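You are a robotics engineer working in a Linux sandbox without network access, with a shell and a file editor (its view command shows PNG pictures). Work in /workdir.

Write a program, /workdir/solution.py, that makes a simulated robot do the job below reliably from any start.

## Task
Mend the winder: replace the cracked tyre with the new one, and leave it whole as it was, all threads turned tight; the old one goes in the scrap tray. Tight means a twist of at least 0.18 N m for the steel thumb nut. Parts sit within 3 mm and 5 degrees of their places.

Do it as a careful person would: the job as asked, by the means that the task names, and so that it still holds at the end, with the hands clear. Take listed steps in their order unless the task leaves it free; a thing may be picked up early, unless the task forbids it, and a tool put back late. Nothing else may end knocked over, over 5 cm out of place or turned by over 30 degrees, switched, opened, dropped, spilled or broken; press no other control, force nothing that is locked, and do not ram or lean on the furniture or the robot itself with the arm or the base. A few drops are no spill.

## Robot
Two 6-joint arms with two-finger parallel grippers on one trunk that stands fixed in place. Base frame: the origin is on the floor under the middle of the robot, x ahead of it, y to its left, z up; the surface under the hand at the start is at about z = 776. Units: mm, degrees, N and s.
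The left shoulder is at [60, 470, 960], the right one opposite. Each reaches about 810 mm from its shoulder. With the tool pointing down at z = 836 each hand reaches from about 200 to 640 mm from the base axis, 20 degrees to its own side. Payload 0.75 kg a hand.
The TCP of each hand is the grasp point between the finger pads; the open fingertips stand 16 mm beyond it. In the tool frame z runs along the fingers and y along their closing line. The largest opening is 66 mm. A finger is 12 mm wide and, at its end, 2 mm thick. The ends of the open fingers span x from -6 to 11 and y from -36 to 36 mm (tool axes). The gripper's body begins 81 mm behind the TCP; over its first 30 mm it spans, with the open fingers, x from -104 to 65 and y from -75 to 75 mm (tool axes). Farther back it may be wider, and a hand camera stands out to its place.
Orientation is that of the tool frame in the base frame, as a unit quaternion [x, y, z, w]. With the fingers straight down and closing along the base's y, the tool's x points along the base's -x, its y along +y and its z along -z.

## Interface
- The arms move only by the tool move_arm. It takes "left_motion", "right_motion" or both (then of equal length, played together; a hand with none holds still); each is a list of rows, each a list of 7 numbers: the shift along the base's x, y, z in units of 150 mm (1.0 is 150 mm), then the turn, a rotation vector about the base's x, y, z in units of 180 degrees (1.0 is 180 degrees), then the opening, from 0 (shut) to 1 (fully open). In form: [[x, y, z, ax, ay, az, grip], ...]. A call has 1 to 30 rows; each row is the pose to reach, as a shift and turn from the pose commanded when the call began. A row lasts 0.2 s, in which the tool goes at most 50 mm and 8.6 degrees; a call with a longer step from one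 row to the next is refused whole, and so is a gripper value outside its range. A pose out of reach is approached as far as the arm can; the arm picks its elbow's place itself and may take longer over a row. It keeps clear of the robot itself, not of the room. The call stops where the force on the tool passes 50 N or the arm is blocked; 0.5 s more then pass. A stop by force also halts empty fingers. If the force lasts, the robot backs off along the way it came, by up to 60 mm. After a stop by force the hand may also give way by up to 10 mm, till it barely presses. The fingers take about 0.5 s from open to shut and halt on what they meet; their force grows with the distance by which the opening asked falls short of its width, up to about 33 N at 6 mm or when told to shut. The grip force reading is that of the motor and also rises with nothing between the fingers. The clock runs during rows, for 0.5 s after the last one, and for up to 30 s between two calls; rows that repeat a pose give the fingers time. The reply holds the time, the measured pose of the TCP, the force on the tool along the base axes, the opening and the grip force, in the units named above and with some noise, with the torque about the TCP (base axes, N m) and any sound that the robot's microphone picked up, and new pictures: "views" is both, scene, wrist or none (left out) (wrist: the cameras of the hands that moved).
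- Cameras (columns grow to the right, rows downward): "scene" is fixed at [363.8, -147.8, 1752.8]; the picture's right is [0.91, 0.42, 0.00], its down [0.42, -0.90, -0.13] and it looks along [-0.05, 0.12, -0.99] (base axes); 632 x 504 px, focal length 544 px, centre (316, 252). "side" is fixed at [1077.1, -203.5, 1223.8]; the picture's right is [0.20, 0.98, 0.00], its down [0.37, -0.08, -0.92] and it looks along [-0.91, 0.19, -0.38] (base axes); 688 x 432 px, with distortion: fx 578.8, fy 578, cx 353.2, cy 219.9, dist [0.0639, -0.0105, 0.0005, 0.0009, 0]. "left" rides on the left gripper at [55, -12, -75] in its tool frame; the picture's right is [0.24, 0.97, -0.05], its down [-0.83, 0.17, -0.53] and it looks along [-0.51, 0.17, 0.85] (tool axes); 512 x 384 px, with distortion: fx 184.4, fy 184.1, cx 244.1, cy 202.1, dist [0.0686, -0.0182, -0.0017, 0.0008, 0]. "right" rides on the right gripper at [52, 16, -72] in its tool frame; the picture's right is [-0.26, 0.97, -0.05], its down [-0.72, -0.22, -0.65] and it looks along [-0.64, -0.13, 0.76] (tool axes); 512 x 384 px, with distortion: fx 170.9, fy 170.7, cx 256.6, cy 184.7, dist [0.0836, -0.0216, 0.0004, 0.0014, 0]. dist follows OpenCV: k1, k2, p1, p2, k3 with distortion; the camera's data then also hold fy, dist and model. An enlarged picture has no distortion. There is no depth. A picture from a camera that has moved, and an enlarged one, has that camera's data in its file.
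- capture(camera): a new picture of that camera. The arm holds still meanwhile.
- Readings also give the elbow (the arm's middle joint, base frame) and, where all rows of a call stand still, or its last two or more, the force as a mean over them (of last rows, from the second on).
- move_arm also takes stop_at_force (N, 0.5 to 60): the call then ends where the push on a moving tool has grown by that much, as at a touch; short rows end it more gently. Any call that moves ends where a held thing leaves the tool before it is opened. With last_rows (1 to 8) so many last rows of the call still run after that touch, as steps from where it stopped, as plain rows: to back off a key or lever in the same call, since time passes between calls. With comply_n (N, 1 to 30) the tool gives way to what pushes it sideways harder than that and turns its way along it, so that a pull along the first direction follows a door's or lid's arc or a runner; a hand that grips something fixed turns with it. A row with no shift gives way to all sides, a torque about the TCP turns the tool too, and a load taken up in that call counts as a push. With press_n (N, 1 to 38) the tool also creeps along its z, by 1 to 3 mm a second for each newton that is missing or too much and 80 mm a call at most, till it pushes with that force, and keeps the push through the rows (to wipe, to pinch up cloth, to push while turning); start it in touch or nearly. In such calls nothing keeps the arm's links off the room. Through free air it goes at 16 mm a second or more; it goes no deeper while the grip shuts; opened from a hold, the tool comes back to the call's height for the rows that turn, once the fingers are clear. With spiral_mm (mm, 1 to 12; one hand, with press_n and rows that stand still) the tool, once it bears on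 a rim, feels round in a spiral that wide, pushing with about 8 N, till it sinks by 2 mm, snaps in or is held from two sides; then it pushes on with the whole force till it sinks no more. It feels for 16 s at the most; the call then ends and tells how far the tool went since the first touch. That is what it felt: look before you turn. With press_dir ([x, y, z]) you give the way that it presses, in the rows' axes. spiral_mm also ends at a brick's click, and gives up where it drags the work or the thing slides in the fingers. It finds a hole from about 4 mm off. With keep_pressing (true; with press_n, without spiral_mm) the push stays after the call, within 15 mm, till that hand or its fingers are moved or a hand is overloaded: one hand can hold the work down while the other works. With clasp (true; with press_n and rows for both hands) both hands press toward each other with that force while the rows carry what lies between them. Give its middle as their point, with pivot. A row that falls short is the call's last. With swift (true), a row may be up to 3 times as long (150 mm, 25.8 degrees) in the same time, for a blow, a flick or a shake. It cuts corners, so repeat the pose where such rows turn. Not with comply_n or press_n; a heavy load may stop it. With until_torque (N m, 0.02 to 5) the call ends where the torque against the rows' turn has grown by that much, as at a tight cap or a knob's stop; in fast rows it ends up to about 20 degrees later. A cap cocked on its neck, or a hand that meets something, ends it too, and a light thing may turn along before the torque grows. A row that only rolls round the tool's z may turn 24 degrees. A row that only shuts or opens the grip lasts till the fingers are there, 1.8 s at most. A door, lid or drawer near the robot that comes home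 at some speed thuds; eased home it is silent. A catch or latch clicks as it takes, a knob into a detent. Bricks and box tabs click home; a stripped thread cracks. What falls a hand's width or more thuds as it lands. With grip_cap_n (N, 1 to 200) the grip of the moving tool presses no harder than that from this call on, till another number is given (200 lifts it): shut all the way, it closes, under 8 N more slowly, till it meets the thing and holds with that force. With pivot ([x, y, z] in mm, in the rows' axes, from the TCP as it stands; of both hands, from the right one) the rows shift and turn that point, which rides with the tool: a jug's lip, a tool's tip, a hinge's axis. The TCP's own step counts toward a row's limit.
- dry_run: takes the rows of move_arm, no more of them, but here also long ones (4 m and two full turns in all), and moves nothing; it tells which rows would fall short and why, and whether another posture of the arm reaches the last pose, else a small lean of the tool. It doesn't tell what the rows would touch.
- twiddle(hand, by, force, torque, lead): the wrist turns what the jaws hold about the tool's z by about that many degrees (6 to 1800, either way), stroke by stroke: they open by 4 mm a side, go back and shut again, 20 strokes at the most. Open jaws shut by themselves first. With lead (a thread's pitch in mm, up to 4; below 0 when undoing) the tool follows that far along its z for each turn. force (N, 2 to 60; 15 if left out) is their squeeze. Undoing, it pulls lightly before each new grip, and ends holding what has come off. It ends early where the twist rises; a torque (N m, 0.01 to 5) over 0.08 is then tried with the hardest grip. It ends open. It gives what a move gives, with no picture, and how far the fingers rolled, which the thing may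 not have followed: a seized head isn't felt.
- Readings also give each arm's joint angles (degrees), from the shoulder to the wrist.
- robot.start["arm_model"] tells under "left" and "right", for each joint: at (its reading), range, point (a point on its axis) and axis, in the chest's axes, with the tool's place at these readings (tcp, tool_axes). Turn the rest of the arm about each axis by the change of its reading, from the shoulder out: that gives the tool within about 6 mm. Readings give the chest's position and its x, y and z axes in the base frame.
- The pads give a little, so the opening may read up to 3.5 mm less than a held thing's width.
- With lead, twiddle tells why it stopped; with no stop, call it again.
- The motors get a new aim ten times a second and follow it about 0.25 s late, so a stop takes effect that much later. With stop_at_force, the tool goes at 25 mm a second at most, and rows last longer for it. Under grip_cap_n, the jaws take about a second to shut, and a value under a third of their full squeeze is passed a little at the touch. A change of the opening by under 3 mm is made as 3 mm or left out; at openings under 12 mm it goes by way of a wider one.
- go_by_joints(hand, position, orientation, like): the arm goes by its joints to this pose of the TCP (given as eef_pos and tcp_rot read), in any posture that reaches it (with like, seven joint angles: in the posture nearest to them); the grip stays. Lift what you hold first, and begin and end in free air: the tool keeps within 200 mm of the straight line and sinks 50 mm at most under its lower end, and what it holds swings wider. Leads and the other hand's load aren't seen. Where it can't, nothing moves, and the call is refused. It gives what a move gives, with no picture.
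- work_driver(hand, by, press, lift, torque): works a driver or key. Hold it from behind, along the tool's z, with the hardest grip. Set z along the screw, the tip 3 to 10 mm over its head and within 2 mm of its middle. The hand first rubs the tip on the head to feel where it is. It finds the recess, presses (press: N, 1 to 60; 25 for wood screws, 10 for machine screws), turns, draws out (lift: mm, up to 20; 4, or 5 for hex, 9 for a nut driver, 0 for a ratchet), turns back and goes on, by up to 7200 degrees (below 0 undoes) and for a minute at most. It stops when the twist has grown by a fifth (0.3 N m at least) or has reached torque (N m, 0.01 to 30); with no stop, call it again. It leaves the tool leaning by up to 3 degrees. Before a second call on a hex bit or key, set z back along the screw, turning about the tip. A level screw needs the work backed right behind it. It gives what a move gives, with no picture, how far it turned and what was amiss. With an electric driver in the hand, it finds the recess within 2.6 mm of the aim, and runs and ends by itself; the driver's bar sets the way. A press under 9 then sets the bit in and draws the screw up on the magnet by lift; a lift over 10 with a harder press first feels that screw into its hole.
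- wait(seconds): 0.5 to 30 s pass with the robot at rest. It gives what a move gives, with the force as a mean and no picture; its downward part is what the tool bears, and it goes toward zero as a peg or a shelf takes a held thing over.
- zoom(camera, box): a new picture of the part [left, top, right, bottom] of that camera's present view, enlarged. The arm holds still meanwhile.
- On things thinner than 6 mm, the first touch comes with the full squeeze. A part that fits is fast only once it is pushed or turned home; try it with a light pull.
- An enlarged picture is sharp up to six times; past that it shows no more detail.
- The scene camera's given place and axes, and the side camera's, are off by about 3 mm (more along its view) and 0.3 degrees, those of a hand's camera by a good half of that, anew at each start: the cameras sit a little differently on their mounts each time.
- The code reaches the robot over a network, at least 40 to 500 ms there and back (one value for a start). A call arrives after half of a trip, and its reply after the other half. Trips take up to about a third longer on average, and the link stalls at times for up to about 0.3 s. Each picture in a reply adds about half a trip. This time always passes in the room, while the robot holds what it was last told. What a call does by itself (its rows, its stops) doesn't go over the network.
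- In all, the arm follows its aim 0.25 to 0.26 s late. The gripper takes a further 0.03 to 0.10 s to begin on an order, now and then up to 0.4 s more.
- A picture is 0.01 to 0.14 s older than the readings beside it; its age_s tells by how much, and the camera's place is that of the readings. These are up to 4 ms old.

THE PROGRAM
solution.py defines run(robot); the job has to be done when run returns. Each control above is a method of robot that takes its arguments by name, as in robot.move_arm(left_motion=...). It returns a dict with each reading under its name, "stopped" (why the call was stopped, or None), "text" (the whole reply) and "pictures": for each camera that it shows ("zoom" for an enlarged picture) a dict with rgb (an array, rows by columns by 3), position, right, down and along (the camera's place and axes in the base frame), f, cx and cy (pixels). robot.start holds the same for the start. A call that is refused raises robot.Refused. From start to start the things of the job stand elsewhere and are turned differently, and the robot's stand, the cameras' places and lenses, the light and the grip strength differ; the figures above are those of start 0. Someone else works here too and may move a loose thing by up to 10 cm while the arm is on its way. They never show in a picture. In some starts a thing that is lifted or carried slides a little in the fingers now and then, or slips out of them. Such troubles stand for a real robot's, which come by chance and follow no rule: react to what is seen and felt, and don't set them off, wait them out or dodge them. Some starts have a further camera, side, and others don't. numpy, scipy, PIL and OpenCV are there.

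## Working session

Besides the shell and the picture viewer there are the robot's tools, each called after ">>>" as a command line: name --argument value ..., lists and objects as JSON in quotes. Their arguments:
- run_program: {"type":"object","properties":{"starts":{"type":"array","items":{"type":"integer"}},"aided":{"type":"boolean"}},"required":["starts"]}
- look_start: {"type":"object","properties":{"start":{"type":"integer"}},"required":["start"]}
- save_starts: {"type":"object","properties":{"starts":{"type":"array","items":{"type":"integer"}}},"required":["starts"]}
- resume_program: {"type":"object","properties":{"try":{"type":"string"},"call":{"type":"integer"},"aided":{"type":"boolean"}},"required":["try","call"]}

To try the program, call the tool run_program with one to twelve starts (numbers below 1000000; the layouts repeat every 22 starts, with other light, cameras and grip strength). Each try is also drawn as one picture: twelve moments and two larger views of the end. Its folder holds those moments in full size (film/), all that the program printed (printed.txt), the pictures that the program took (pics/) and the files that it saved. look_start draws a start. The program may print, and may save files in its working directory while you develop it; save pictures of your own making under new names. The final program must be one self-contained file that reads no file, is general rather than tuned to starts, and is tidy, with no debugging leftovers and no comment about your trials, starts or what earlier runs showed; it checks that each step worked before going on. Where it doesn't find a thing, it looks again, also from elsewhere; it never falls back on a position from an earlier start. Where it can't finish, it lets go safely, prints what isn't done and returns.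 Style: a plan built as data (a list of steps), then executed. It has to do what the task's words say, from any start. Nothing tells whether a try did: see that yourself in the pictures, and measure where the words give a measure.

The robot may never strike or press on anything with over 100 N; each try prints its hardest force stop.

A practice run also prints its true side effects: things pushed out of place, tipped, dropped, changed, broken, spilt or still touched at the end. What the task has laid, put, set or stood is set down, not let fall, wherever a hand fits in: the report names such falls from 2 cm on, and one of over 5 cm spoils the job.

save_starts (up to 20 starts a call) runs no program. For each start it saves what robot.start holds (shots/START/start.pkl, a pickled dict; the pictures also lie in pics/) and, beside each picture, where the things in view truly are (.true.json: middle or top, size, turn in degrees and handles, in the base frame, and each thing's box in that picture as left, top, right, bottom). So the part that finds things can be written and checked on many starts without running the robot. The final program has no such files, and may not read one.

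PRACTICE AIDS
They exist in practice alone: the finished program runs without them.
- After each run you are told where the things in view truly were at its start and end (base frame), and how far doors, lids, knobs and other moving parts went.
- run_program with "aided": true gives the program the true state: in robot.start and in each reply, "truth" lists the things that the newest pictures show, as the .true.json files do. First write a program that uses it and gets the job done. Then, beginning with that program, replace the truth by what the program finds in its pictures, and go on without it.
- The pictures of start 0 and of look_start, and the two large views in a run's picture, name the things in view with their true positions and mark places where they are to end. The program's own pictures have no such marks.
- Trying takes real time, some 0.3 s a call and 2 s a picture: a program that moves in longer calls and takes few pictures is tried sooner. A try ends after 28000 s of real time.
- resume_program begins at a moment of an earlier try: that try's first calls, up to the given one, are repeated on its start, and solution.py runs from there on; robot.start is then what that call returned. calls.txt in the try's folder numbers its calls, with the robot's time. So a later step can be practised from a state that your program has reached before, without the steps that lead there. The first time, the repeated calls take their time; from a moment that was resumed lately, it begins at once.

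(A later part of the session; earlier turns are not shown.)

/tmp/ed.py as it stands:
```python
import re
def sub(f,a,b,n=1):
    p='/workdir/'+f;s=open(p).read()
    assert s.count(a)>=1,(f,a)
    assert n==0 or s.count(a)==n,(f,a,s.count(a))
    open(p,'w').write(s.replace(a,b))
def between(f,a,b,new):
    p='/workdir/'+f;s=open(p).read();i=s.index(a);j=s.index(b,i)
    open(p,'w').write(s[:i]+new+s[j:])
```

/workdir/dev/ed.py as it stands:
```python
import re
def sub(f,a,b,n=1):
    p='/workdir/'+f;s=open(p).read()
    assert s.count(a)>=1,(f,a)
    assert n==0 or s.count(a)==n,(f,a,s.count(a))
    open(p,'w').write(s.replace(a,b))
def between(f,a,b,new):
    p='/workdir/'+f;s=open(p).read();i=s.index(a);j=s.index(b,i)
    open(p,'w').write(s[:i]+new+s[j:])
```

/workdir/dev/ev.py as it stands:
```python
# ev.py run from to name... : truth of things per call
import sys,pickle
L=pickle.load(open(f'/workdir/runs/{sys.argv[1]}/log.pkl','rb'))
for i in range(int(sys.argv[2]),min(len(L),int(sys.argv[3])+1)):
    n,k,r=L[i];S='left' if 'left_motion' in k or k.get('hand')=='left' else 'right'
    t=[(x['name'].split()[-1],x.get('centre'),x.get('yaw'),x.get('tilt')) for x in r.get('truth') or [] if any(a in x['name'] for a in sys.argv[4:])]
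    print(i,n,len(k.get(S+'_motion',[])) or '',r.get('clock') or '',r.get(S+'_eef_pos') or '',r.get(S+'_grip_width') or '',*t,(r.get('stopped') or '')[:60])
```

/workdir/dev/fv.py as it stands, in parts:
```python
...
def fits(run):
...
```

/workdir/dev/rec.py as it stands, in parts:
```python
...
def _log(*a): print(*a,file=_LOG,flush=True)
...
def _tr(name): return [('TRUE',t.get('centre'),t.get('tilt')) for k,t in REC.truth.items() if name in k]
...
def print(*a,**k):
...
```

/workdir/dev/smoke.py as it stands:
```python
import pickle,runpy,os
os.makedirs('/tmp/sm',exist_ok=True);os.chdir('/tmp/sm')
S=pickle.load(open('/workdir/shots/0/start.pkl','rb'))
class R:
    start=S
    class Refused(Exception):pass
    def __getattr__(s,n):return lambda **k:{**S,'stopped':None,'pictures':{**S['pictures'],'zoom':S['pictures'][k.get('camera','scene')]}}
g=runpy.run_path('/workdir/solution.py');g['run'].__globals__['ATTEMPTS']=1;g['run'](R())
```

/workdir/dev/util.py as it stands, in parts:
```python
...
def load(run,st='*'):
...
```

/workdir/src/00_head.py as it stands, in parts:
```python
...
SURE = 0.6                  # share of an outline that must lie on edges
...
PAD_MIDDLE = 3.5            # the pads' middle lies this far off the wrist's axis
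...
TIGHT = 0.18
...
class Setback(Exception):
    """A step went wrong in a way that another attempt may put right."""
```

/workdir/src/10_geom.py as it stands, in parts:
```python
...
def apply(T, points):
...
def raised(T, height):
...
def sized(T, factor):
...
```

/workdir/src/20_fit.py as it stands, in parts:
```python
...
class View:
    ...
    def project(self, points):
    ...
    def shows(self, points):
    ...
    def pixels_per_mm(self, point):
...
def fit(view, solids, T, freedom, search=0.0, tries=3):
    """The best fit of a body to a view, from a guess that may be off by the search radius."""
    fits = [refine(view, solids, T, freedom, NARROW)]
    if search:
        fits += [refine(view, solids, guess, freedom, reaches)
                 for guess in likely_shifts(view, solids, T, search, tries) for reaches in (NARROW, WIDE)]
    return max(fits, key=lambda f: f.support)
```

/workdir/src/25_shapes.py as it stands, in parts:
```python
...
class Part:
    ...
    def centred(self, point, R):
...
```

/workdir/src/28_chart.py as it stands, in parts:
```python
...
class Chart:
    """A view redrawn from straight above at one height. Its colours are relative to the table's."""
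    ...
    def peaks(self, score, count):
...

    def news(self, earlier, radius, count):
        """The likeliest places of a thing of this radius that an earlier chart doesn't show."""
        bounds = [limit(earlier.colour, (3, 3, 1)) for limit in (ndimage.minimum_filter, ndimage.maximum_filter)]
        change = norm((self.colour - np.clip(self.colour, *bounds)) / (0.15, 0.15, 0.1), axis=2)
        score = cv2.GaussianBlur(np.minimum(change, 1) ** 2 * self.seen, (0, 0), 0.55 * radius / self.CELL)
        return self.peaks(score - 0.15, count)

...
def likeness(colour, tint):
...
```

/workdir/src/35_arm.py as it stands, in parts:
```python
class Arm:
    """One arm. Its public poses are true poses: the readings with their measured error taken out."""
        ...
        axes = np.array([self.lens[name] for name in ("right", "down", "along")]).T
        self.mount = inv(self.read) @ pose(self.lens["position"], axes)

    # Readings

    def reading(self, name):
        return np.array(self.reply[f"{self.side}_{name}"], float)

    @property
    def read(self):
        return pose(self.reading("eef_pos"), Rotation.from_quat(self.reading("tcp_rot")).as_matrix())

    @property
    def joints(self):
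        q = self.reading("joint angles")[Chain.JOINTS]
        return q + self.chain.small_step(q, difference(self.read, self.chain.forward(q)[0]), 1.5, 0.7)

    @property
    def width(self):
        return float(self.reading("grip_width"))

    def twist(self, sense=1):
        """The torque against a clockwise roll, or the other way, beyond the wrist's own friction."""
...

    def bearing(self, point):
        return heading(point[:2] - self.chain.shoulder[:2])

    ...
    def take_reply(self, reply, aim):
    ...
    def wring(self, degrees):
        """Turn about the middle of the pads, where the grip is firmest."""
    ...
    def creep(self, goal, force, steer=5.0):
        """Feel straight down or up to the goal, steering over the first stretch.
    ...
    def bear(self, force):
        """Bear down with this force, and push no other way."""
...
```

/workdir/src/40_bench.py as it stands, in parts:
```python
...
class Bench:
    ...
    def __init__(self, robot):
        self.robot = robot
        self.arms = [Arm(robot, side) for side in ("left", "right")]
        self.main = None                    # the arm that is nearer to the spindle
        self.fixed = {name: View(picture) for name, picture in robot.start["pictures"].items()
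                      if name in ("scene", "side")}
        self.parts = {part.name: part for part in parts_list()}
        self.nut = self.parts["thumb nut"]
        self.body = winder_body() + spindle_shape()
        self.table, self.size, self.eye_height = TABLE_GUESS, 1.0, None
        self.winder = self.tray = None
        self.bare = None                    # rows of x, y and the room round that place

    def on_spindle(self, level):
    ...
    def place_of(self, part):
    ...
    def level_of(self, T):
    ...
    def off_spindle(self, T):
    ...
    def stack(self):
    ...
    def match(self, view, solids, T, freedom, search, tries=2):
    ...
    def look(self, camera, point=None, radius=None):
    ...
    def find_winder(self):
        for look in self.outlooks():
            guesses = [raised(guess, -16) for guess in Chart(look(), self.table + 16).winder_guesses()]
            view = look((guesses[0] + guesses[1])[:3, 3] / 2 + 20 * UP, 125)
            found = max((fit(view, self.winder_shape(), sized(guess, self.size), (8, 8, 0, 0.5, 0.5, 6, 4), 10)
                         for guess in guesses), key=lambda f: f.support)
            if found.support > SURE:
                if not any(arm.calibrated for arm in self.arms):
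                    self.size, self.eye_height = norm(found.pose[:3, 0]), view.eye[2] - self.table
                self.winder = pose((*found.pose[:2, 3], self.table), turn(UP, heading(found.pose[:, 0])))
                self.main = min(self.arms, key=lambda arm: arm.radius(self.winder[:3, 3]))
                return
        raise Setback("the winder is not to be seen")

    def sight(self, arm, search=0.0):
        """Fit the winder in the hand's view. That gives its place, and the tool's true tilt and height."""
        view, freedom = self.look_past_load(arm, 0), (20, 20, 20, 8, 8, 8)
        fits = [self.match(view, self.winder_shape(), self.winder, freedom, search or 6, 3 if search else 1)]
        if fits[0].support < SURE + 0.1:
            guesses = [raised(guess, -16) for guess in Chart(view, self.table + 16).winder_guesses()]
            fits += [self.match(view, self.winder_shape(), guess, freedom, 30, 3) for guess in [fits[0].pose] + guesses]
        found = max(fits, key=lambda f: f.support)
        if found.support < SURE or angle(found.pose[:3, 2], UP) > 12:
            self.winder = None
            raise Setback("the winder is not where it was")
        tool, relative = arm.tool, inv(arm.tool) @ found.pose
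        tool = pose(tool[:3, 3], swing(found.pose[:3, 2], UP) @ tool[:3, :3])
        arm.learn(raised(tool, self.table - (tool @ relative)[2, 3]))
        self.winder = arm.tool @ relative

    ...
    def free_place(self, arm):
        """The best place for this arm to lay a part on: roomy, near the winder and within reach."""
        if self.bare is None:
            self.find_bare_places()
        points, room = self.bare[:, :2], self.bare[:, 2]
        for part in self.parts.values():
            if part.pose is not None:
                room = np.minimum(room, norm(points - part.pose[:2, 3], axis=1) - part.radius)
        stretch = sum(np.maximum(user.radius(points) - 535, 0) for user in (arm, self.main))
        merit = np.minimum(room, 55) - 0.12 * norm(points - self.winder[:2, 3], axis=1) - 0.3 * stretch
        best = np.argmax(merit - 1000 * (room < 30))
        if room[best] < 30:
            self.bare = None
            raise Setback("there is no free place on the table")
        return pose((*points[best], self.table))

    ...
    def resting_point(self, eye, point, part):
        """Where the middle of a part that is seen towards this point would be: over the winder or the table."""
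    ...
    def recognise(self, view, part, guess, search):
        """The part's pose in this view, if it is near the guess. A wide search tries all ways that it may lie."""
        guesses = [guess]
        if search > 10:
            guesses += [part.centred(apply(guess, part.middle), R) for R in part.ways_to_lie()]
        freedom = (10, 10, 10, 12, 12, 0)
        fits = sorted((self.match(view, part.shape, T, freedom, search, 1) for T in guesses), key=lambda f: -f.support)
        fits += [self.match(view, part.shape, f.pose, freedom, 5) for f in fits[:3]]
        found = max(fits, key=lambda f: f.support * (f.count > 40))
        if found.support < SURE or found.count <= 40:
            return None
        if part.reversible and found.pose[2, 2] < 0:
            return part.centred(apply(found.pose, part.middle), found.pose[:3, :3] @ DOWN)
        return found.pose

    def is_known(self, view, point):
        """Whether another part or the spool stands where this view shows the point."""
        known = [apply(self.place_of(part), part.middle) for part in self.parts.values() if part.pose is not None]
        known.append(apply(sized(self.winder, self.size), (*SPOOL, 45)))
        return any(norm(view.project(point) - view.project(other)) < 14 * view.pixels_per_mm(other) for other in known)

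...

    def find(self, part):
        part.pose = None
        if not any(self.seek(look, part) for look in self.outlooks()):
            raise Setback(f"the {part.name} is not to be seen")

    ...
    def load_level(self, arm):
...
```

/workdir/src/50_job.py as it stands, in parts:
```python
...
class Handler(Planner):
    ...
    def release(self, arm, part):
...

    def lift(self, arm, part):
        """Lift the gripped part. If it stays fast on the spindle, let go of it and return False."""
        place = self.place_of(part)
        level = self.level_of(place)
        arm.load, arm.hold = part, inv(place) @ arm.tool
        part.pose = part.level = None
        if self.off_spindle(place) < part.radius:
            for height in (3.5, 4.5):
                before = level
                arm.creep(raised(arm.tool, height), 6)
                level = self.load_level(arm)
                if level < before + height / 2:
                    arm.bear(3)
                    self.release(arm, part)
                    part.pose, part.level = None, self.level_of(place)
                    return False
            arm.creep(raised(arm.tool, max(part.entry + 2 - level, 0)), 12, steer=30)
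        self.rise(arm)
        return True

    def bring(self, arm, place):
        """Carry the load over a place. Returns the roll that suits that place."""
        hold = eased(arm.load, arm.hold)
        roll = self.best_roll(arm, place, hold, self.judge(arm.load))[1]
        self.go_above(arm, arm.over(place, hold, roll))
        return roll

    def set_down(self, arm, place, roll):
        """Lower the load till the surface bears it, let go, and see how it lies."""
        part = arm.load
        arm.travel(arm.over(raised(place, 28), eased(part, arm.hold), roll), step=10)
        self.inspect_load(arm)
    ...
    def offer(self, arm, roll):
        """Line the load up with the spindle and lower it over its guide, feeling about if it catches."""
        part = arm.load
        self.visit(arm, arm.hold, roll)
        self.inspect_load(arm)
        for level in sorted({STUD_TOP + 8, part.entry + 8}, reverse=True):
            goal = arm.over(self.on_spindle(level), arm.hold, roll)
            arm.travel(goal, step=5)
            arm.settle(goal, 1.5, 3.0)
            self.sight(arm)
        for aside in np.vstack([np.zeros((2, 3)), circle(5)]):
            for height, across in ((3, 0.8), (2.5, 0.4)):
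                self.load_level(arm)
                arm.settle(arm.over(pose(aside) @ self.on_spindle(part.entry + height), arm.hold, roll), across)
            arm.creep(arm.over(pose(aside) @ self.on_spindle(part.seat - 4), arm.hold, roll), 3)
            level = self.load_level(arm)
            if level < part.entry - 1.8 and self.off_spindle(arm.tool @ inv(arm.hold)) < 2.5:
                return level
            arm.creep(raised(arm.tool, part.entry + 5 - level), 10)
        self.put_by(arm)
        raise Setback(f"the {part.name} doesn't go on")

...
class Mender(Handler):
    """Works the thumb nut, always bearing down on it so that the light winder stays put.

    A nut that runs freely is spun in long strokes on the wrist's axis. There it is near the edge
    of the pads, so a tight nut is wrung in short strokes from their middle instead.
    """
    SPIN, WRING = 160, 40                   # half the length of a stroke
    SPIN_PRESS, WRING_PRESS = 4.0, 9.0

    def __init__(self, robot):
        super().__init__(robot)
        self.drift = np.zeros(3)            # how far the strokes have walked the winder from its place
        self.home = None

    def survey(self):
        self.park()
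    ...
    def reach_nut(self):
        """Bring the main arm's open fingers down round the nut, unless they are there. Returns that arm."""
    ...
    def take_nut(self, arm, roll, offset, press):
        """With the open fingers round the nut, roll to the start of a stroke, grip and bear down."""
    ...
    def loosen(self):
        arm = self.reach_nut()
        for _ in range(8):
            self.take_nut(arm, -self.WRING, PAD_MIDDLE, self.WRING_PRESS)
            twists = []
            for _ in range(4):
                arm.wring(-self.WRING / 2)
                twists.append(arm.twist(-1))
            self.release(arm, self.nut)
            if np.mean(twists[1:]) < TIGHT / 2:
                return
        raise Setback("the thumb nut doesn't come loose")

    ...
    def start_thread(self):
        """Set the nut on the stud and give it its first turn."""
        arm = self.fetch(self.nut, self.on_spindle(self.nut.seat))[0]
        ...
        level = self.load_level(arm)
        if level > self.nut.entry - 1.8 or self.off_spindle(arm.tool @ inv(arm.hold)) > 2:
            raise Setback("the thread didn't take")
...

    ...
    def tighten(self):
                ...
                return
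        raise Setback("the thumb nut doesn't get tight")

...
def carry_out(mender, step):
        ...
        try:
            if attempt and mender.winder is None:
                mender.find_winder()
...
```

```bash
cd /workdir && cat > /tmp/e.py <<'EOF'
exec(open('/workdir/dev/ed.py').read())
between('src/40_bench.py','        fits = sorted((self.match(view, part.shape','        if part.reversible and','''        fits = sorted((self.match(view, part.shape, T, freedom, search, 1) for T in guesses), key=merit)
        found = max(fits + [self.match(view, part.shape, f.pose, freedom, 5) for f in fits[-3:]], key=merit)
        if found.support < SURE or found.weakest < SURE / 2 or not merit(found):
            return None
''')
sub('src/20_fit.py','''    return max(fits, key=lambda f: f.support)
''','''    return max(fits, key=lambda f: f.support)


def merit(found):
    return (found.support + found.weakest / 2) * (found.count > 40)
''')
between('src/40_bench.py','    def is_known','    def find(self','''    def is_double(self, view, part, point):
        """Whether this view shows another round thing of the part's size at this point."""
        rounds = [(other.radius, apply(self.place_of(other), other.middle)) for other in self.parts.values()
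                  if self.place_of(other) is not None]
        rounds += [(drum.radius, apply(sized(self.winder, self.size), (*drum.at, drum.top)))
                   for drum in self.body if isinstance(drum, Drum) and (drum.at.any() or not self.stack())]
        return any(norm(view.project(point) - view.project(middle)) < 0.7 * radius * view.pixels_per_mm(middle)
                   for radius, middle in rounds if abs(radius - part.radius) < 2)

    def seek(self, look, part):
        """Look for a part in all that one camera shows."""
        view, height, radius = look(), self.table + part.height, part.radius * self.size
        chart = Chart(view, height)
        points = chart.rounds(radius, part.tint, 3)
        for earlier in self.fixed.values():
            if norm(earlier.eye - view.eye) < 1:
                points += chart.news(Chart(earlier, height), radius, part.tint, 8)
        for point in points:
            middle = self.resting_point(view.eye, point, part)
            if not self.is_double(view, part, middle):
                place = self.recognise(look(middle, 55), part, part.centred(middle, np.eye(3)), 15)
                if place is not None and not self.is_double(view, part, apply(place, part.middle)):
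                    part.pose = place
                    return True
        return False

''')
sub('src/40_bench.py','''        merit = np.minimum(room, 55) - 0.12 * norm(points - self.winder[:2, 3], axis=1) - 0.3 * stretch
        best = np.argmax(merit - 1000''','''        appeal = np.minimum(room, 55) - 0.12 * norm(points - self.winder[:2, 3], axis=1) - 0.3 * stretch
        best = np.argmax(appeal - 1000''')
sub('src/28_chart.py','''    def news(self, earlier, radius, count):
        """The likeliest places of a thing of this radius that''','''    def news(self, earlier, radius, tint, count):
        """The likeliest places of a thing of this radius and colour that''')
sub('src/28_chart.py','''        score = cv2.GaussianBlur(np.minimum(change, 1) ** 2 * self.seen, (0, 0), 0.55 * radius / self.CELL)
        return self.peaks(score - 0.15, count)''','''        score = np.minimum(change, 1) ** 2 * (0.3 + likeness(self.colour, tint)) * self.seen
        return self.peaks(cv2.GaussianBlur(score, (0, 0), 0.55 * radius / self.CELL) - 0.08, count)''')
between('src/50_job.py','    def lift(self','    def bring','''    def lift(self, arm, part):
        """Lift the gripped part. Returns False if it stays fast on the spindle."""
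        arm.load, arm.hold = part, inv(self.place_of(part)) @ arm.tool
        part.pose = part.level = None
        return self.draw_off(arm)

    def draw_off(self, arm):
        """Take the load off the spindle if it is on it. If a light pull doesn't free it, let go and return False."""
        part, place = arm.load, arm.tool @ inv(arm.hold)
        level = self.level_of(place)
        if self.off_spindle(place) > part.radius or level > part.entry + 1:
            return True
        for height in (3.5, 4.5):
            before = level
            arm.creep(raised(arm.tool, height), 6)
            level = self.load_level(arm)
            if level < before + height / 2 and level < part.entry + 1:
                arm.bear(3)
                self.release(arm, part)
                part.pose, part.level = None, self.level_of(place)
                return False
        arm.creep(raised(arm.tool, max(part.entry + 3 - level, 0)), 12, steer=30)
        return True

    def rise(self, arm):
        part = arm.load
        if part and self.winder is not None and not self.draw_off(arm):
            raise Setback(f"the {part.name} is fast on the spindle")
        super().rise(arm)

''')
sub('src/50_job.py','self.off_spindle(arm.tool @ inv(arm.hold)) < 2.5','self.off_spindle(arm.tool @ inv(arm.hold)) < 5')
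sub('src/50_job.py','''        if level > self.nut.entry - 1.8 or self.off_spindle(arm.tool @ inv(arm.hold)) > 2:''','''        if level > self.nut.entry - 1.8:''')
sub('src/50_job.py','4.0, 9.0','4.0, 6.5')
between('src/50_job.py','        arm = self.reach_nut()\n        for margin','        raise Setback("the thumb nut doesn\'t get tight")','''        arm, held = self.reach_nut(), 0.0
        for margin in np.linspace(2.2, 1.5, 8):
            self.take_nut(arm, self.WRING, PAD_MIDDLE, self.WRING_PRESS)
            twists = []
            while held < margin * TIGHT and len(twists) < 2 * self.WRING / 5:
                arm.wring(5)
                twists.append(arm.twist())
                held = max(held, sum(twists[-4:]) / 4)
            self.release(arm, self.nut)
            if held >= margin * TIGHT:
                print(f"The thumb nut holds {held:.2f} N m.")
                return
''')
EOF
python3 /tmp/e.py; grep -n "arm.tool @ inv(arm.hold)" src/*.py | wc -l; sed -n '/    def pick_up/,/    def lift/p' src/50_job.py | tail -8; grep -h "slipped" runs/018_start*/trace.txt
```

```text
6
        arm.travel(raised(self.grasp_pose(part, grasp), 2), step=4)
        arm.settle(self.grasp_pose(part, grasp))
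        self.grip(arm, part)
        if not self.lift(arm, part):
            raise Setback(f"the {part.name} doesn't come off the spindle")
        return arm

    def lift(self, arm, part):
!! 183 lay the thumb nut aside: the thumb nut slipped out of the fingers
!! 171 lay the clamp disc aside: the clamp disc slipped out of the fingers
!! 191 lay the clamp disc aside: the clamp disc slipped out of the fingers
!! 334 put the clamp disc back: the clamp disc slipped out of the fingers
```

```bash
cd /workdir && grep -h -B4 "slipped" runs/018_start*/trace.txt | grep -v fit# | cut -c1-170; python3 dev/ev.py 018_start9 169 173 disc;python3 dev/ev.py 018_start9 189 193 disc; python3 dev/ev.py 018_start9 332 336 disc; python3 dev/ev.py 018_start5 181 185 nut
```

```text
   truth steel thumb nut [412.0, -26.0, 854.0] 112.0 1
== 2 lay the thumb nut aside call 181
 182 travel miss [ 0.1  0.5  0.9 -0.  -0.   0.1] r [ -0.3  -0.2 103.1] tilt [0.1 0.3] j6 -160 F[-0.6 -0.8 -7.8] tw -0.05 w 23.4 sp 28
      STOP stopped in row 1 (right hand): the held thing left the tool; the commanded pose is now the measured one
!! 183 lay the thumb nut aside: the thumb nut slipped out of the fingers
--
 168 creep 5 calls left -0.6 r [ 2.3  1.8 86.6] tilt [0.5 0.6] j6 -1 F[13.6 15.2 -4.4] tw -0.01 w 35.7 sp 30
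 169 travel miss [ 0.5  0.4  1.8  0.  -0.1  0. ] r [ 1.8  1.4 89.4] tilt [0.4 0.5] j6 -1 F[ 0.4  0.2 -8.6] tw -0.03 w 35.7 sp 29
 170 travel miss [ 0.3  0.2  1.   0.  -0.1 -0. ] r [  1.5   1.2 103. ] tilt [0.3 0.5] j6 -1 F[ 0.8 -0.2 -8. ] tw 0.04 w 35.7 sp 26
      STOP stopped in row 6 (right hand): the held thing left the tool; the commanded pose is now the measured one
!! 171 lay the clamp disc aside: the clamp disc slipped out of the fingers
--
 188 travel miss [ 1.6  1.1  2.   0.2 -0.5 -0.1] r [ 84.1 -41.9  17.8] tilt [12.   7.6] j6 9 F[-11.6 -10.5   2.3] tw -0.05 w 49.6 sp 59
 189 settle 1 calls miss [ 0.7  0.1  0.3  0.2 -0.1 -0. ] r [ 85.  -40.9  17.5] tilt [12.4  7.6] j6 9 F[-1.7 -3.1 -1.8] tw 0.08 w 49.6 sp 59
 190 set_grip r [ 84.9 -40.8  17.5] tilt [12.4  7.6] j6 9 F[-2.5 -2.1  0.1] tw -0.00 w 35.4 sp 59 33.2
      STOP stopped in row 6 (right hand): the held thing left the tool; the commanded pose is now the measured one
!! 191 lay the clamp disc aside: the clamp disc slipped out of the fingers
--
 330 travel miss [-0.6 -0.4 -1.1 -0.   0.2  0.1] r [-87.6 -38.4  19.8] tilt [6.  0.8] j6 44 F[1.8 2.1 3.7] tw -0.05 w 49.9 sp 125
 332 settle 2 calls miss [-0.3 -0.6 -1.1 -0.4  0.2  0.1] r [-87.9 -38.2  17.8] tilt [6.1 1.2] j6 44 F[ 5.2  6.2 -1.1] tw 0.02 w 49.9 sp 127
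 333 set_grip r [-87.9 -38.2  17.8] tilt [6.1 1.2] j6 44 F[ 5.6  7.7 -0.3] tw -0.04 w 35.4 sp 127 33.8
      STOP stopped in row 11 (right hand): the held thing left the tool; the commanded pose is now the measured one
!! 334 put the clamp disc back: the clamp disc slipped out of the fingers
169 move_arm 2 208.0 [427.8, -42.0, 880.6] 35.7 ('disc', [425.0, -41.0, 867.0], -87.0, 0) 
170 move_arm 2 209.1 [427.5, -42.2, 894.2] 35.7 ('disc', [424.0, -42.0, 880.0], -87.0, 0) 
171 move_arm 16 211.7 [447.4, -76.8, 896.7]  ('disc', [512.0, -81.0, 794.0], -48.0, 0) stopped in row 6 (right hand): the held thing left the tool;
172 go_by_joints  212.5 [447.6, -76.9, 896.7]  ('disc', [512.0, -81.0, 794.0], -48.0, 0) 
173 move_arm 16 216.5 [330.8, -428.0, 982.9]  ('disc', [512.0, -81.0, 794.0], -48.0, 0) 
189 go_by_joints  235.7 [511.0, -84.3, 808.7] 49.6 ('disc', [512.0, -81.0, 794.0], -48.0, 0) 
190 move_arm 2 236.9 [510.9, -84.2, 808.7] 35.4 ('disc', [511.0, -80.0, 794.0], -48.0, 0) 
191 move_arm 11 239.3 [510.3, -84.8, 851.2]  ('disc', [508.0, -79.0, 794.0], -46.0, 0) stopped in row 6 (right hand): the held thing left the tool;
192 go_by_joints  240.2 [510.0, -85.0, 851.1]  ('disc', [508.0, -79.0, 794.0], -46.0, 0) 
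193 move_arm 6 242.0 [510.1, -84.9, 895.4]  ('disc', [508.0, -79.0, 794.0], -46.0, 0) 
332 go_by_joints  413.1 [343.0, -69.5, 809.1] 49.9 ('disc', [339.0, -68.0, 794.0], -23.0, 0) 
333 move_arm 2 414.3 [343.0, -69.5, 809.1] 35.4 ('disc', [339.0, -66.0, 794.0], -22.0, 0) 
334 move_arm 11 417.9 [342.8, -69.4, 896.0]  ('disc', [342.0, -68.0, 794.0], -21.0, 0) stopped in row 11 (right hand): the held thing left the tool
335 go_by_joints  418.8 [342.5, -69.9, 896.1]  ('disc', [342.0, -68.0, 794.0], -21.0, 0) 
336 move_arm 16 422.6 [309.4, -445.3, 987.4]  ('disc', [342.0, -68.0, 794.0], -21.0, 0) 
181 zoom     ('nut', [412.0, -26.0, 854.0], 112.0, 1) 
182 move_arm 2 225.7 [410.9, -27.6, 880.2] 23.4 ('nut', [411.0, -27.0, 867.0], 112.0, 1) 
183 move_arm 16 226.8 [410.7, -27.5, 885.0]  ('nut', [411.0, -27.0, 846.0], 106.0, 0) stopped in row 1 (right hand): the held thing left the tool;
184 go_by_joints  227.7 [410.1, -28.4, 885.0]  ('nut', [411.0, -27.0, 846.0], 106.0, 0) 
185 move_arm 16 231.7 [353.1, -286.4, 947.6]  ('nut', [411.0, -27.0, 846.0], 106.0, 0) 
```

```bash
cd /workdir && cat > /tmp/e.py <<'EOF'
exec(open('/workdir/dev/ed.py').read())
sub('src/40_bench.py','''        self.winder = self.tray = None
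''','''        self.winder = self.tray = None
        self.lost = True                    # the winder has to be looked for
''')
sub('src/40_bench.py','''            self.winder = None
''','''            self.lost = True
''')
sub('src/40_bench.py','''key=lambda arm: arm.radius(self.winder[:3, 3]))
''','''key=lambda arm: arm.radius(self.winder[:3, 3]))
                self.lost = False
''')
sub('src/50_job.py','if attempt and mender.winder is None:','if attempt and mender.lost:')
sub('src/50_job.py','if part and self.winder is not None and not self.draw_off(arm):','if part and not self.draw_off(arm):')
sub('src/50_job.py','''            arm.creep(raised(arm.tool, height), 6)
            level = self.load_level(arm)
''','''            if not self.lost:
                arm.creep(raised(arm.tool, height), 6)
                level = self.load_level(arm)
''')
sub('src/35_arm.py','''    def bearing(self, point):''','''    @property
    def load_pose(self):
        return self.tool @ inv(self.hold)

    def bearing(self, point):''')
for f in ('src/40_bench.py','src/50_job.py'): sub(f,'arm.tool @ inv(arm.hold)','arm.load_pose',0)
EOF
python3 /tmp/e.py
cat > dev/x_slip.py <<'EOF'
_send=Arm.send;_SL={};_RNG=[]
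def _slipsend(self,changes,**o):
    if not _RNG:_RNG.append(np.random.default_rng(int(abs(sum(self.robot.start['left_eef_pos']))*10)+SEED))
    rng=_RNG[0]
    if self.load and _sys._getframe(2).f_code.co_name=='travel' and _SL.get(self.load.name,0)<SLIPS and M.level_of(self.load_pose)>50:
        hit=np.nonzero(rng.random(len(changes))<P_ROW)[0]
        if len(hit):
            r=hit[0];_SL[self.load.name]=_SL.get(self.load.name,0)+1
            ch=list(changes[:r+3])+[changes[-1]]*max(r+3-len(changes),0)
            rows=[[*map(float,c/self.ROW_UNITS),0 if i<r else (2*self.load.radius+8)/66] for i,c in enumerate(ch)]
            self.robot.move_arm(**{self.side+'_motion':rows})
            reply=dict(self.robot.move_arm(**{self.side+'_motion':[[0]*7]*4}));reply['stopped']='injected'
            t=_tr(self.load.name)
            _log('      INJECT',REC.n,self.load.name,t,t and apply(inv(M.winder),t[0][1]))
            return self.take_reply(reply,self.aim)
    return _send(self,changes,**o)
Arm.send=_slipsend
SEED,SLIPS,P_ROW=0,2,0.12
EOF
EXTRA=dev/x_slip.py ./build.sh; python3 dev/smoke.py | tail -2
```

```text
unscrew the thumb nut: the winder is not where it was
Not done: unscrew the thumb nut; lay the thumb nut aside; lay the clamp disc aside; put the cracked tyre in the scrap tray; fit the new tyre; put the clamp disc back; screw the thumb nut on; keep the winder in its place; tighten the thumb nut; look the work over
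```

>>> run_program --starts '[15,16,19,21,3,4,6,7]' --aided true

```text
start 15: the program ran to its end; ended at 1308 s after 800 calls; force stops 0; side effects: none; picture: runs/022_start15/film.png
truly, at the start (base frame, mm): table bobbin winder middle [476.0, 76.0, 804.0], turned -85.0 degrees; new tyre middle [582.0, 181.0, 785.0], turned 131.0 degrees; brass clamp disc middle [477.0, 64.0, 824.0], turned -85.0 degrees; steel thumb nut middle [477.0, 64.0, 835.0], turned -85.0 degrees; cracked tyre middle [477.0, 64.0, 815.0], turned -85.0 degrees; scrap top [461.0, -124.0, 776.0], turned -104.0 degrees; scrap tray middle [461.0, -124.0, 784.0], turned -104.0 degrees; spare tyre board middle [609.0, 232.0, 776.0], turned -87.0 degrees; steel ruler middle [634.0, -347.0, 773.0], turned 117.0 degrees
truly, at the end (base frame, mm): table bobbin winder middle [465.0, 85.0, 804.0], turned -90.0 degrees; new tyre middle [465.0, 73.0, 815.0], turned -42.0 degrees; brass clamp disc middle [465.0, 73.0, 824.0], turned -157.0 degrees; steel thumb nut middle [465.0, 74.0, 835.0], turned -93.0 degrees; cracked tyre middle [467.0, -123.0, 782.0], turned 146.0 degrees; scrap top [467.0, -120.0, 776.0], turned -104.0 degrees; tailors chalk middle [587.0, -636.0, 776.0], turned -125.0 degrees; dotted cloth strip middle [501.0, -768.0, 773.0], its own corners [[441.0, -857.0, 773.0], [508.0, -872.0, 773.0], [556.0, -678.0, 773.0], [489.0, -663.0, 773.0]], 100% lying open; paper ball middle [529.0, 808.0, 784.0], turned -49.0 degrees; start key middle [671.0, -746.0, 958.0], slid to -0.0 (shut 0.0, open 3.0); steel ruler middle [634.0, -347.0, 773.0], turned 117.0 degrees
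truly, parts that move: start key slides from 0 (shut) to 3 (open) mm: -0 at the start, -0 to -0 on the way, -0 at the end
lay the thumb nut aside: the thumb nut slipped out of the fingers
lay the thumb nut aside: the thumb nut slipped out of the fingers
put the cracked tyre in the scrap tray: the cracked tyre slipped out of the fingers
put the cracked tyre in the scrap tray: the cracked tyre is not where it was
put the cracked tyre in the scrap tray: the cracked tyre is not where it was
put the cracked tyre in the scrap tray: the cracked tyre slipped out of the fingers
fit the new tyre: the new tyre slipped out of the fingers
fit the new tyre: the new tyre slipped out of the fingers
put the clamp disc back: the clamp disc slipped out of the fingers
put the clamp disc back: the clamp disc slipped out of the fingers
The thumb nut holds 0.38 N m.
The winder is mended.

start 16: the program ran to its end; ended at 834 s after 384 calls; force stops 0; side effects: bw nut on the floor; picture: runs/022_start16/film.png
truly, at the start (base frame, mm): table bobbin winder middle [432.0, 23.0, 815.0], turned -105.0 degrees; new tyre middle [481.0, -206.0, 795.0], turned -80.0 degrees; brass clamp disc middle [429.0, 11.0, 836.0], turned -105.0 degrees; steel thumb nut middle [429.0, 11.0, 848.0], turned -105.0 degrees; cracked tyre middle [429.0, 11.0, 827.0], turned -105.0 degrees; scrap top [507.0, 247.0, 786.0], turned 95.0 degrees; spare tyre board middle [480.0, -217.0, 786.0], turned 96.0 degrees; scrap tray middle [507.0, 247.0, 792.0], turned 95.0 degrees
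truly, at the end (base frame, mm): table bobbin winder middle [421.0, 32.0, 815.0], turned -109.0 degrees; new tyre middle [481.0, -206.0, 795.0], turned -80.0 degrees; brass clamp disc middle [417.0, 21.0, 837.0], turned -109.0 degrees; steel thumb nut middle [213.0, 374.0, 15.0], turned -176.0 degrees; cracked tyre middle [417.0, 20.0, 827.0], turned -109.0 degrees; scrap top [507.0, 247.0, 786.0], turned 95.0 degrees; paper ball middle [431.0, 750.0, 794.0], turned -42.0 degrees; scrap tray middle [507.0, 247.0, 792.0], turned 95.0 degrees; tailors chalk middle [622.0, -638.0, 785.0], turned -40.0 degrees; spare tyre board middle [480.0, -217.0, 786.0], turned 96.0 degrees
lay the thumb nut aside: the thumb nut slipped out of the fingers
lay the thumb nut aside: the thumb nut slipped out of the fingers
lay the thumb nut aside: the thumb nut is not where it was
lay the thumb nut aside: the thumb nut is not where it was
lay the thumb nut aside: the thumb nut is not where it was
lay the thumb nut aside: the thumb nut is not where it was
lay the thumb nut aside: the thumb nut is not where it was
lay the thumb nut aside: the thumb nut is not where it was
Not done: lay the thumb nut aside; lay the clamp disc aside; put the cracked tyre in the scrap tray; fit the new tyre; put the clamp disc back; screw the thumb nut on; keep the winder in its place; tighten the thumb nut; look the work over

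start 19: the program ran to its end; ended at 753 s after 329 calls; force stops 1, the hardest at 59 N; side effects: none; picture: runs/022_start19/film.png
truly, at the start (base frame, mm): table bobbin winder middle [408.0, -20.0, 805.0], turned -68.0 degrees; new tyre middle [397.0, -257.0, 785.0], turned -8.0 degrees; brass clamp disc middle [412.0, -31.0, 827.0], turned -68.0 degrees; steel thumb nut middle [412.0, -31.0, 838.0], turned -68.0 degrees; cracked tyre middle [412.0, -31.0, 817.0], turned -68.0 degrees; scrap top [396.0, 204.0, 775.0], turned 101.0 degrees; spare tyre board middle [411.0, -205.0, 775.0], turned 87.0 degrees; scrap tray middle [396.0, 204.0, 782.0], turned 101.0 degrees
truly, at the end (base frame, mm): table bobbin winder middle [408.0, -26.0, 805.0], turned -69.0 degrees; new tyre middle [397.0, -257.0, 785.0], turned -8.0 degrees; brass clamp disc middle [412.0, -37.0, 827.0], turned -68.0 degrees; steel thumb nut middle [299.0, -87.0, 778.0], turned 142.0 degrees; cracked tyre middle [412.0, -37.0, 817.0], turned -68.0 degrees; scrap top [396.0, 204.0, 775.0], turned 101.0 degrees; tailors chalk middle [604.0, -598.0, 775.0], turned -74.0 degrees; scrap tray middle [396.0, 204.0, 782.0], turned 101.0 degrees; spare tyre board middle [411.0, -205.0, 775.0], turned 87.0 degrees; steel ruler middle [623.0, -412.0, 772.0], turned 130.0 degrees; dotted tie cloth middle [664.0, 402.0, 784.0], its own corners [[510.0, 511.0, 784.0], [525.0, 289.0, 784.0], [804.0, 303.0, 784.0], [790.0, 525.0, 787.0]], 100% lying open; iron middle [638.0, 689.0, 850.0], turned -5.0 degrees; silicone iron rest middle [638.0, 689.0, 774.0], turned -95.0 degrees
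truly, parts that move: iron heat dial turns from 0 (shut) to 270 (open) degrees: 0 at the start, 0 to 0 on the way, 0 at the end
lay the thumb nut aside: the thumb nut slipped out of the fingers
lay the thumb nut aside: the thumb nut is not where it was
lay the thumb nut aside: the thumb nut is not where it was
lay the thumb nut aside: the right arm was stopped in row 3 (right hand): the force on the tool passed its limit at 59 N (the readings are from after the stop); the commanded pose is now the measured one
lay the thumb nut aside: the thumb nut is not where it was
lay the thumb nut aside: the thumb nut is not where it was
lay the thumb nut aside: the thumb nut is not where it was
lay the thumb nut aside: the thumb nut is not where it was
Not done: lay the thumb nut aside; lay the clamp disc aside; put the cracked tyre in the scrap tray; fit the new tyre; put the clamp disc back; screw the thumb nut on; keep the winder in its place; tighten the thumb nut; look the work over

start 21: the program ran to its end; ended at 1178 s after 786 calls; force stops 0; side effects: none; picture: runs/022_start21/film.png
truly, at the start (base frame, mm): table bobbin winder middle [433.0, 62.0, 806.0], turned -99.0 degrees; new tyre middle [523.0, 223.0, 787.0], turned 28.0 degrees; brass clamp disc middle [432.0, 50.0, 826.0], turned -99.0 degrees; steel thumb nut middle [432.0, 50.0, 837.0], turned -99.0 degrees; cracked tyre middle [432.0, 50.0, 817.0], turned -99.0 degrees; scrap top [526.0, -179.0, 778.0], turned -81.0 degrees; scrap tray middle [526.0, -179.0, 785.0], turned -81.0 degrees; spare tyre board middle [508.0, 235.0, 778.0], turned -120.0 degrees
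truly, at the end (base frame, mm): table bobbin winder middle [433.0, 63.0, 806.0], turned -101.0 degrees; new tyre middle [431.0, 51.0, 817.0], turned -8.0 degrees; brass clamp disc middle [431.0, 51.0, 826.0], turned -82.0 degrees; steel thumb nut middle [431.0, 51.0, 837.0], turned 121.0 degrees; cracked tyre middle [527.0, -170.0, 783.0], turned -87.0 degrees; scrap top [524.0, -173.0, 778.0], turned -81.0 degrees; paper ball middle [332.0, 735.0, 786.0], turned -34.0 degrees; spare tyre board middle [509.0, 238.0, 778.0], turned -120.0 degrees
lay the thumb nut aside: the thumb nut slipped out of the fingers
lay the thumb nut aside: the thumb nut slipped out of the fingers
lay the clamp disc aside: the clamp disc slipped out of the fingers
lay the clamp disc aside: the clamp disc slipped out of the fingers
put the cracked tyre in the scrap tray: the cracked tyre slipped out of the fingers
put the cracked tyre in the scrap tray: the cracked tyre slipped out of the fingers
fit the new tyre: the new tyre slipped out of the fingers
fit the new tyre: the new tyre slipped out of the fingers
The thumb nut holds 0.40 N m.
The winder is mended.

start 3: the program ran to its end; ended at 682 s after 330 calls; force stops 0; side effects: none; picture: runs/022_start3/film.png
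truly, at the start (base frame, mm): table bobbin winder middle [433.0, 37.0, 804.0], turned -68.0 degrees; new tyre middle [376.0, 261.0, 784.0], turned 53.0 degrees; brass clamp disc middle [437.0, 26.0, 826.0], turned -68.0 degrees; steel thumb nut middle [437.0, 26.0, 837.0], turned -68.0 degrees; cracked tyre middle [437.0, 26.0, 816.0], turned -68.0 degrees; scrap top [354.0, -227.0, 774.0], turned -90.0 degrees; scrap tray middle [354.0, -227.0, 781.0], turned -90.0 degrees; spare tyre board middle [399.0, 244.0, 774.0], turned -108.0 degrees; steel washer middle [670.0, -61.0, 773.0], turned 121.0 degrees
truly, at the end (base frame, mm): table bobbin winder middle [427.0, 46.0, 804.0], turned -71.0 degrees; new tyre middle [376.0, 261.0, 784.0], turned 53.0 degrees; brass clamp disc middle [431.0, 35.0, 826.0], turned -71.0 degrees; steel thumb nut middle [338.0, 10.0, 784.0], turned -132.0 degrees; cracked tyre middle [431.0, 35.0, 816.0], turned -71.0 degrees; scrap top [354.0, -227.0, 774.0], turned -90.0 degrees; paper ball middle [264.0, 713.0, 783.0], turned -37.0 degrees; spare tyre board middle [399.0, 244.0, 774.0], turned -108.0 degrees; scrap tray middle [354.0, -227.0, 781.0], turned -90.0 degrees; steel ruler middle [586.0, -401.0, 771.0], turned 128.0 degrees; tailors chalk middle [614.0, -646.0, 774.0], turned -33.0 degrees; iron heat dial middle [648.0, 693.0, 853.0], turned to 0.0 degrees (shut 0.0, open 270.0); dotted tie cloth middle [653.0, 411.0, 784.0], its own corners [[503.0, 525.0, 784.0], [510.0, 303.0, 783.0], [790.0, 308.0, 784.0], [783.0, 530.0, 787.0]], 100% lying open; iron middle [634.0, 691.0, 849.0], turned 6.0 degrees; silicone iron rest middle [634.0, 691.0, 774.0], turned -84.0 degrees; pressing mat middle [674.0, 414.0, 777.0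], turned -88.0 degrees
truly, parts that move: iron heat dial turns from 0 (shut) to 270 (open) degrees: 0 at the start, 0 to 0 on the way, 0 at the end
lay the thumb nut aside: the thumb nut slipped out of the fingers
lay the thumb nut aside: the thumb nut slipped out of the fingers
lay the thumb nut aside: the thumb nut is not where it was
lay the thumb nut aside: the thumb nut is not where it was
lay the thumb nut aside: the thumb nut is not where it was
lay the thumb nut aside: the thumb nut is not where it was
lay the thumb nut aside: the thumb nut is not where it was
lay the thumb nut aside: the thumb nut is not where it was
Not done: lay the thumb nut aside; lay the clamp disc aside; put the cracked tyre in the scrap tray; fit the new tyre; put the clamp disc back; screw the thumb nut on; keep the winder in its place; tighten the thumb nut; look the work over

start 4: the program ran to its end; ended at 751 s after 566 calls; force stops 2, the hardest at 54 N; side effects: none; picture: runs/022_start4/film.png
truly, at the start (base frame, mm): table bobbin winder middle [410.0, -122.0, 811.0], turned -99.0 degrees; new tyre middle [396.0, 79.0, 790.0], turned 133.0 degrees; brass clamp disc middle [408.0, -134.0, 832.0], turned -99.0 degrees; steel thumb nut middle [408.0, -134.0, 843.0], turned -99.0 degrees; cracked tyre middle [408.0, -134.0, 822.0], turned -99.0 degrees; scrap top [387.0, -368.0, 781.0], turned -63.0 degrees; scrap tray middle [387.0, -368.0, 787.0], turned -63.0 degrees; spare tyre board middle [386.0, 115.0, 781.0], turned -94.0 degrees; steel ruler middle [617.0, -520.0, 777.0], turned 128.0 degrees; steel washer middle [724.0, -347.0, 779.0], turned 51.0 degrees; steel washer middle [702.0, -181.0, 779.0], turned 121.0 degrees;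 pen cap middle [753.0, -509.0, 783.0], turned -59.0 degrees
truly, at the end (base frame, mm): table bobbin winder middle [401.0, -132.0, 811.0], turned -99.0 degrees; new tyre middle [399.0, -144.0, 822.0], turned 140.0 degrees; brass clamp disc middle [516.0, -185.0, 781.0], turned -12.0 degrees; steel thumb nut middle [303.0, -121.0, 784.0], turned 71.0 degrees; cracked tyre middle [381.0, -366.0, 786.0], turned 119.0 degrees; scrap top [385.0, -362.0, 781.0], turned -64.0 degrees; scrap tray middle [385.0, -362.0, 787.0], turned -64.0 degrees; steel ruler middle [617.0, -520.0, 777.0], turned 128.0 degrees; tailors chalk middle [634.0, -713.0, 780.0], turned -89.0 degrees
truly, parts that move: iron heat dial turns from 0 (shut) to 270 (open) degrees: 0 at the start, 0 to 0 on the way, 0 at the end
lay the thumb nut aside: the thumb nut slipped out of the fingers
lay the thumb nut aside: the thumb nut slipped out of the fingers
lay the clamp disc aside: the clamp disc slipped out of the fingers
lay the clamp disc aside: the clamp disc slipped out of the fingers
put the cracked tyre in the scrap tray: the cracked tyre slipped out of the fingers
fit the new tyre: the new tyre slipped out of the fingers
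fit the new tyre: the new tyre is not where it was
fit the new tyre: the new tyre slipped out of the fingers
fit the new tyre: the new tyre doesn't sit right
fit the new tyre: the new tyre is not where it was
fit the new tyre: the new tyre is not where it was
fit the new tyre: the new tyre is not where it was
fit the new tyre: the new tyre is not where it was
Not done: fit the new tyre; put the clamp disc back; screw the thumb nut on; keep the winder in its place; tighten the thumb nut; look the work over

start 6: the program ran to its end; ended at 547 s after 287 calls; force stops 0; side effects: none; picture: runs/022_start6/film.png
truly, at the start (base frame, mm): table bobbin winder middle [347.0, -80.0, 804.0], turned -91.0 degrees; new tyre middle [360.0, 152.0, 781.0], turned 38.0 degrees; brass clamp disc middle [347.0, -92.0, 825.0], turned -91.0 degrees; steel thumb nut middle [347.0, -92.0, 836.0], turned -91.0 degrees; cracked tyre middle [347.0, -92.0, 815.0], turned -91.0 degrees; scrap top [360.0, -283.0, 775.0], turned -63.0 degrees; scrap tray middle [360.0, -283.0, 781.0], turned -63.0 degrees; spare tyre board middle [413.0, 105.0, 775.0], turned -79.0 degrees; steel washer middle [661.0, -163.0, 773.0], turned 120.0 degrees
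truly, at the end (base frame, mm): table bobbin winder middle [339.0, -81.0, 804.0], turned -86.0 degrees; new tyre middle [360.0, 152.0, 781.0], turned 38.0 degrees; brass clamp disc middle [340.0, -92.0, 825.0], turned -86.0 degrees; steel thumb nut middle [403.0, 0.0, 783.0], turned 43.0 degrees; cracked tyre middle [339.0, -93.0, 815.0], turned -86.0 degrees; scrap top [360.0, -283.0, 775.0], turned -63.0 degrees; scrap tray middle [360.0, -283.0, 781.0], turned -63.0 degrees; steel ruler middle [571.0, -501.0, 771.0], turned 127.0 degrees; iron heat dial middle [677.0, 644.0, 851.0], turned to 0.0 degrees (shut 0.0, open 270.0); iron middle [663.0, 644.0, 848.0], turned 2.0 degrees; silicone iron rest middle [662.0, 644.0, 774.0], turned -88.0 degrees
truly, parts that move: iron heat dial turns from 0 (shut) to 270 (open) degrees: 0 at the start, 0 to 0 on the way, 0 at the end
lay the thumb nut aside: the thumb nut slipped out of the fingers
lay the thumb nut aside: the thumb nut slipped out of the fingers
lay the thumb nut aside: the thumb nut slipped out of the fingers
lay the thumb nut aside: the thumb nut is not where it was
lay the thumb nut aside: the thumb nut is not where it was
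lay the thumb nut aside: the fingers missed the thumb nut
lay the thumb nut aside: the thumb nut is not where it was
lay the thumb nut aside: the thumb nut is not where it was
Not done: lay the thumb nut aside; lay the clamp disc aside; put the cracked tyre in the scrap tray; fit the new tyre; put the clamp disc back; screw the thumb nut on; keep the winder in its place; tighten the thumb nut; look the work over

start 7: the program ran to its end; ended at 581 s after 424 calls; force stops 0; side effects: none; picture: runs/022_start7/film.png
truly, at the start (base frame, mm): table bobbin winder middle [403.0, 89.0, 822.0], turned -103.0 degrees; new tyre middle [483.0, 266.0, 795.0], turned 27.0 degrees; brass clamp disc middle [400.0, 77.0, 843.0], turned -103.0 degrees; steel thumb nut middle [400.0, 77.0, 854.0], turned -103.0 degrees; cracked tyre middle [400.0, 77.0, 833.0], turned -103.0 degrees; scrap top [462.0, -168.0, 794.0], turned -88.0 degrees; scrap tray middle [462.0, -168.0, 801.0], turned -88.0 degrees; spare tyre board middle [419.0, 320.0, 793.0], turned -122.0 degrees
truly, at the end (base frame, mm): table bobbin winder middle [397.0, 94.0, 822.0], turned -107.0 degrees; new tyre middle [483.0, 266.0, 795.0], turned 27.0 degrees; brass clamp disc middle [529.0, 201.0, 794.0], turned -42.0 degrees; steel thumb nut middle [338.0, 236.0, 796.0], turned 57.0 degrees; cracked tyre middle [394.0, 82.0, 834.0], turned -108.0 degrees; scrap top [462.0, -168.0, 794.0], turned -88.0 degrees; spare tyre board middle [419.0, 320.0, 793.0], turned -122.0 degrees; paper ball middle [311.0, 790.0, 802.0], turned -36.0 degrees; tailors chalk middle [638.0, -546.0, 793.0], turned -66.0 degrees; scrap tray middle [462.0, -168.0, 801.0], turned -88.0 degrees
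lay the thumb nut aside: the thumb nut slipped out of the fingers
lay the thumb nut aside: the thumb nut slipped out of the fingers
lay the clamp disc aside: the clamp disc slipped out of the fingers
lay the clamp disc aside: the clamp disc slipped out of the fingers
put the cracked tyre in the scrap tray: the cracked tyre slipped out of the fingers
put the cracked tyre in the scrap tray: the cracked tyre is not where it was
put the cracked tyre in the scrap tray: the cracked tyre is not where it was
put the cracked tyre in the scrap tray: the cracked tyre is not where it was
put the cracked tyre in the scrap tray: the cracked tyre is not where it was
put the cracked tyre in the scrap tray: the cracked tyre is not where it was
put the cracked tyre in the scrap tray: the cracked tyre is not where it was
put the cracked tyre in the scrap tray: the cracked tyre is not where it was
Not done: put the cracked tyre in the scrap tray; fit the new tyre; put the clamp disc back; screw the thumb nut on; keep the winder in its place; tighten the thumb nut; look the work over
```

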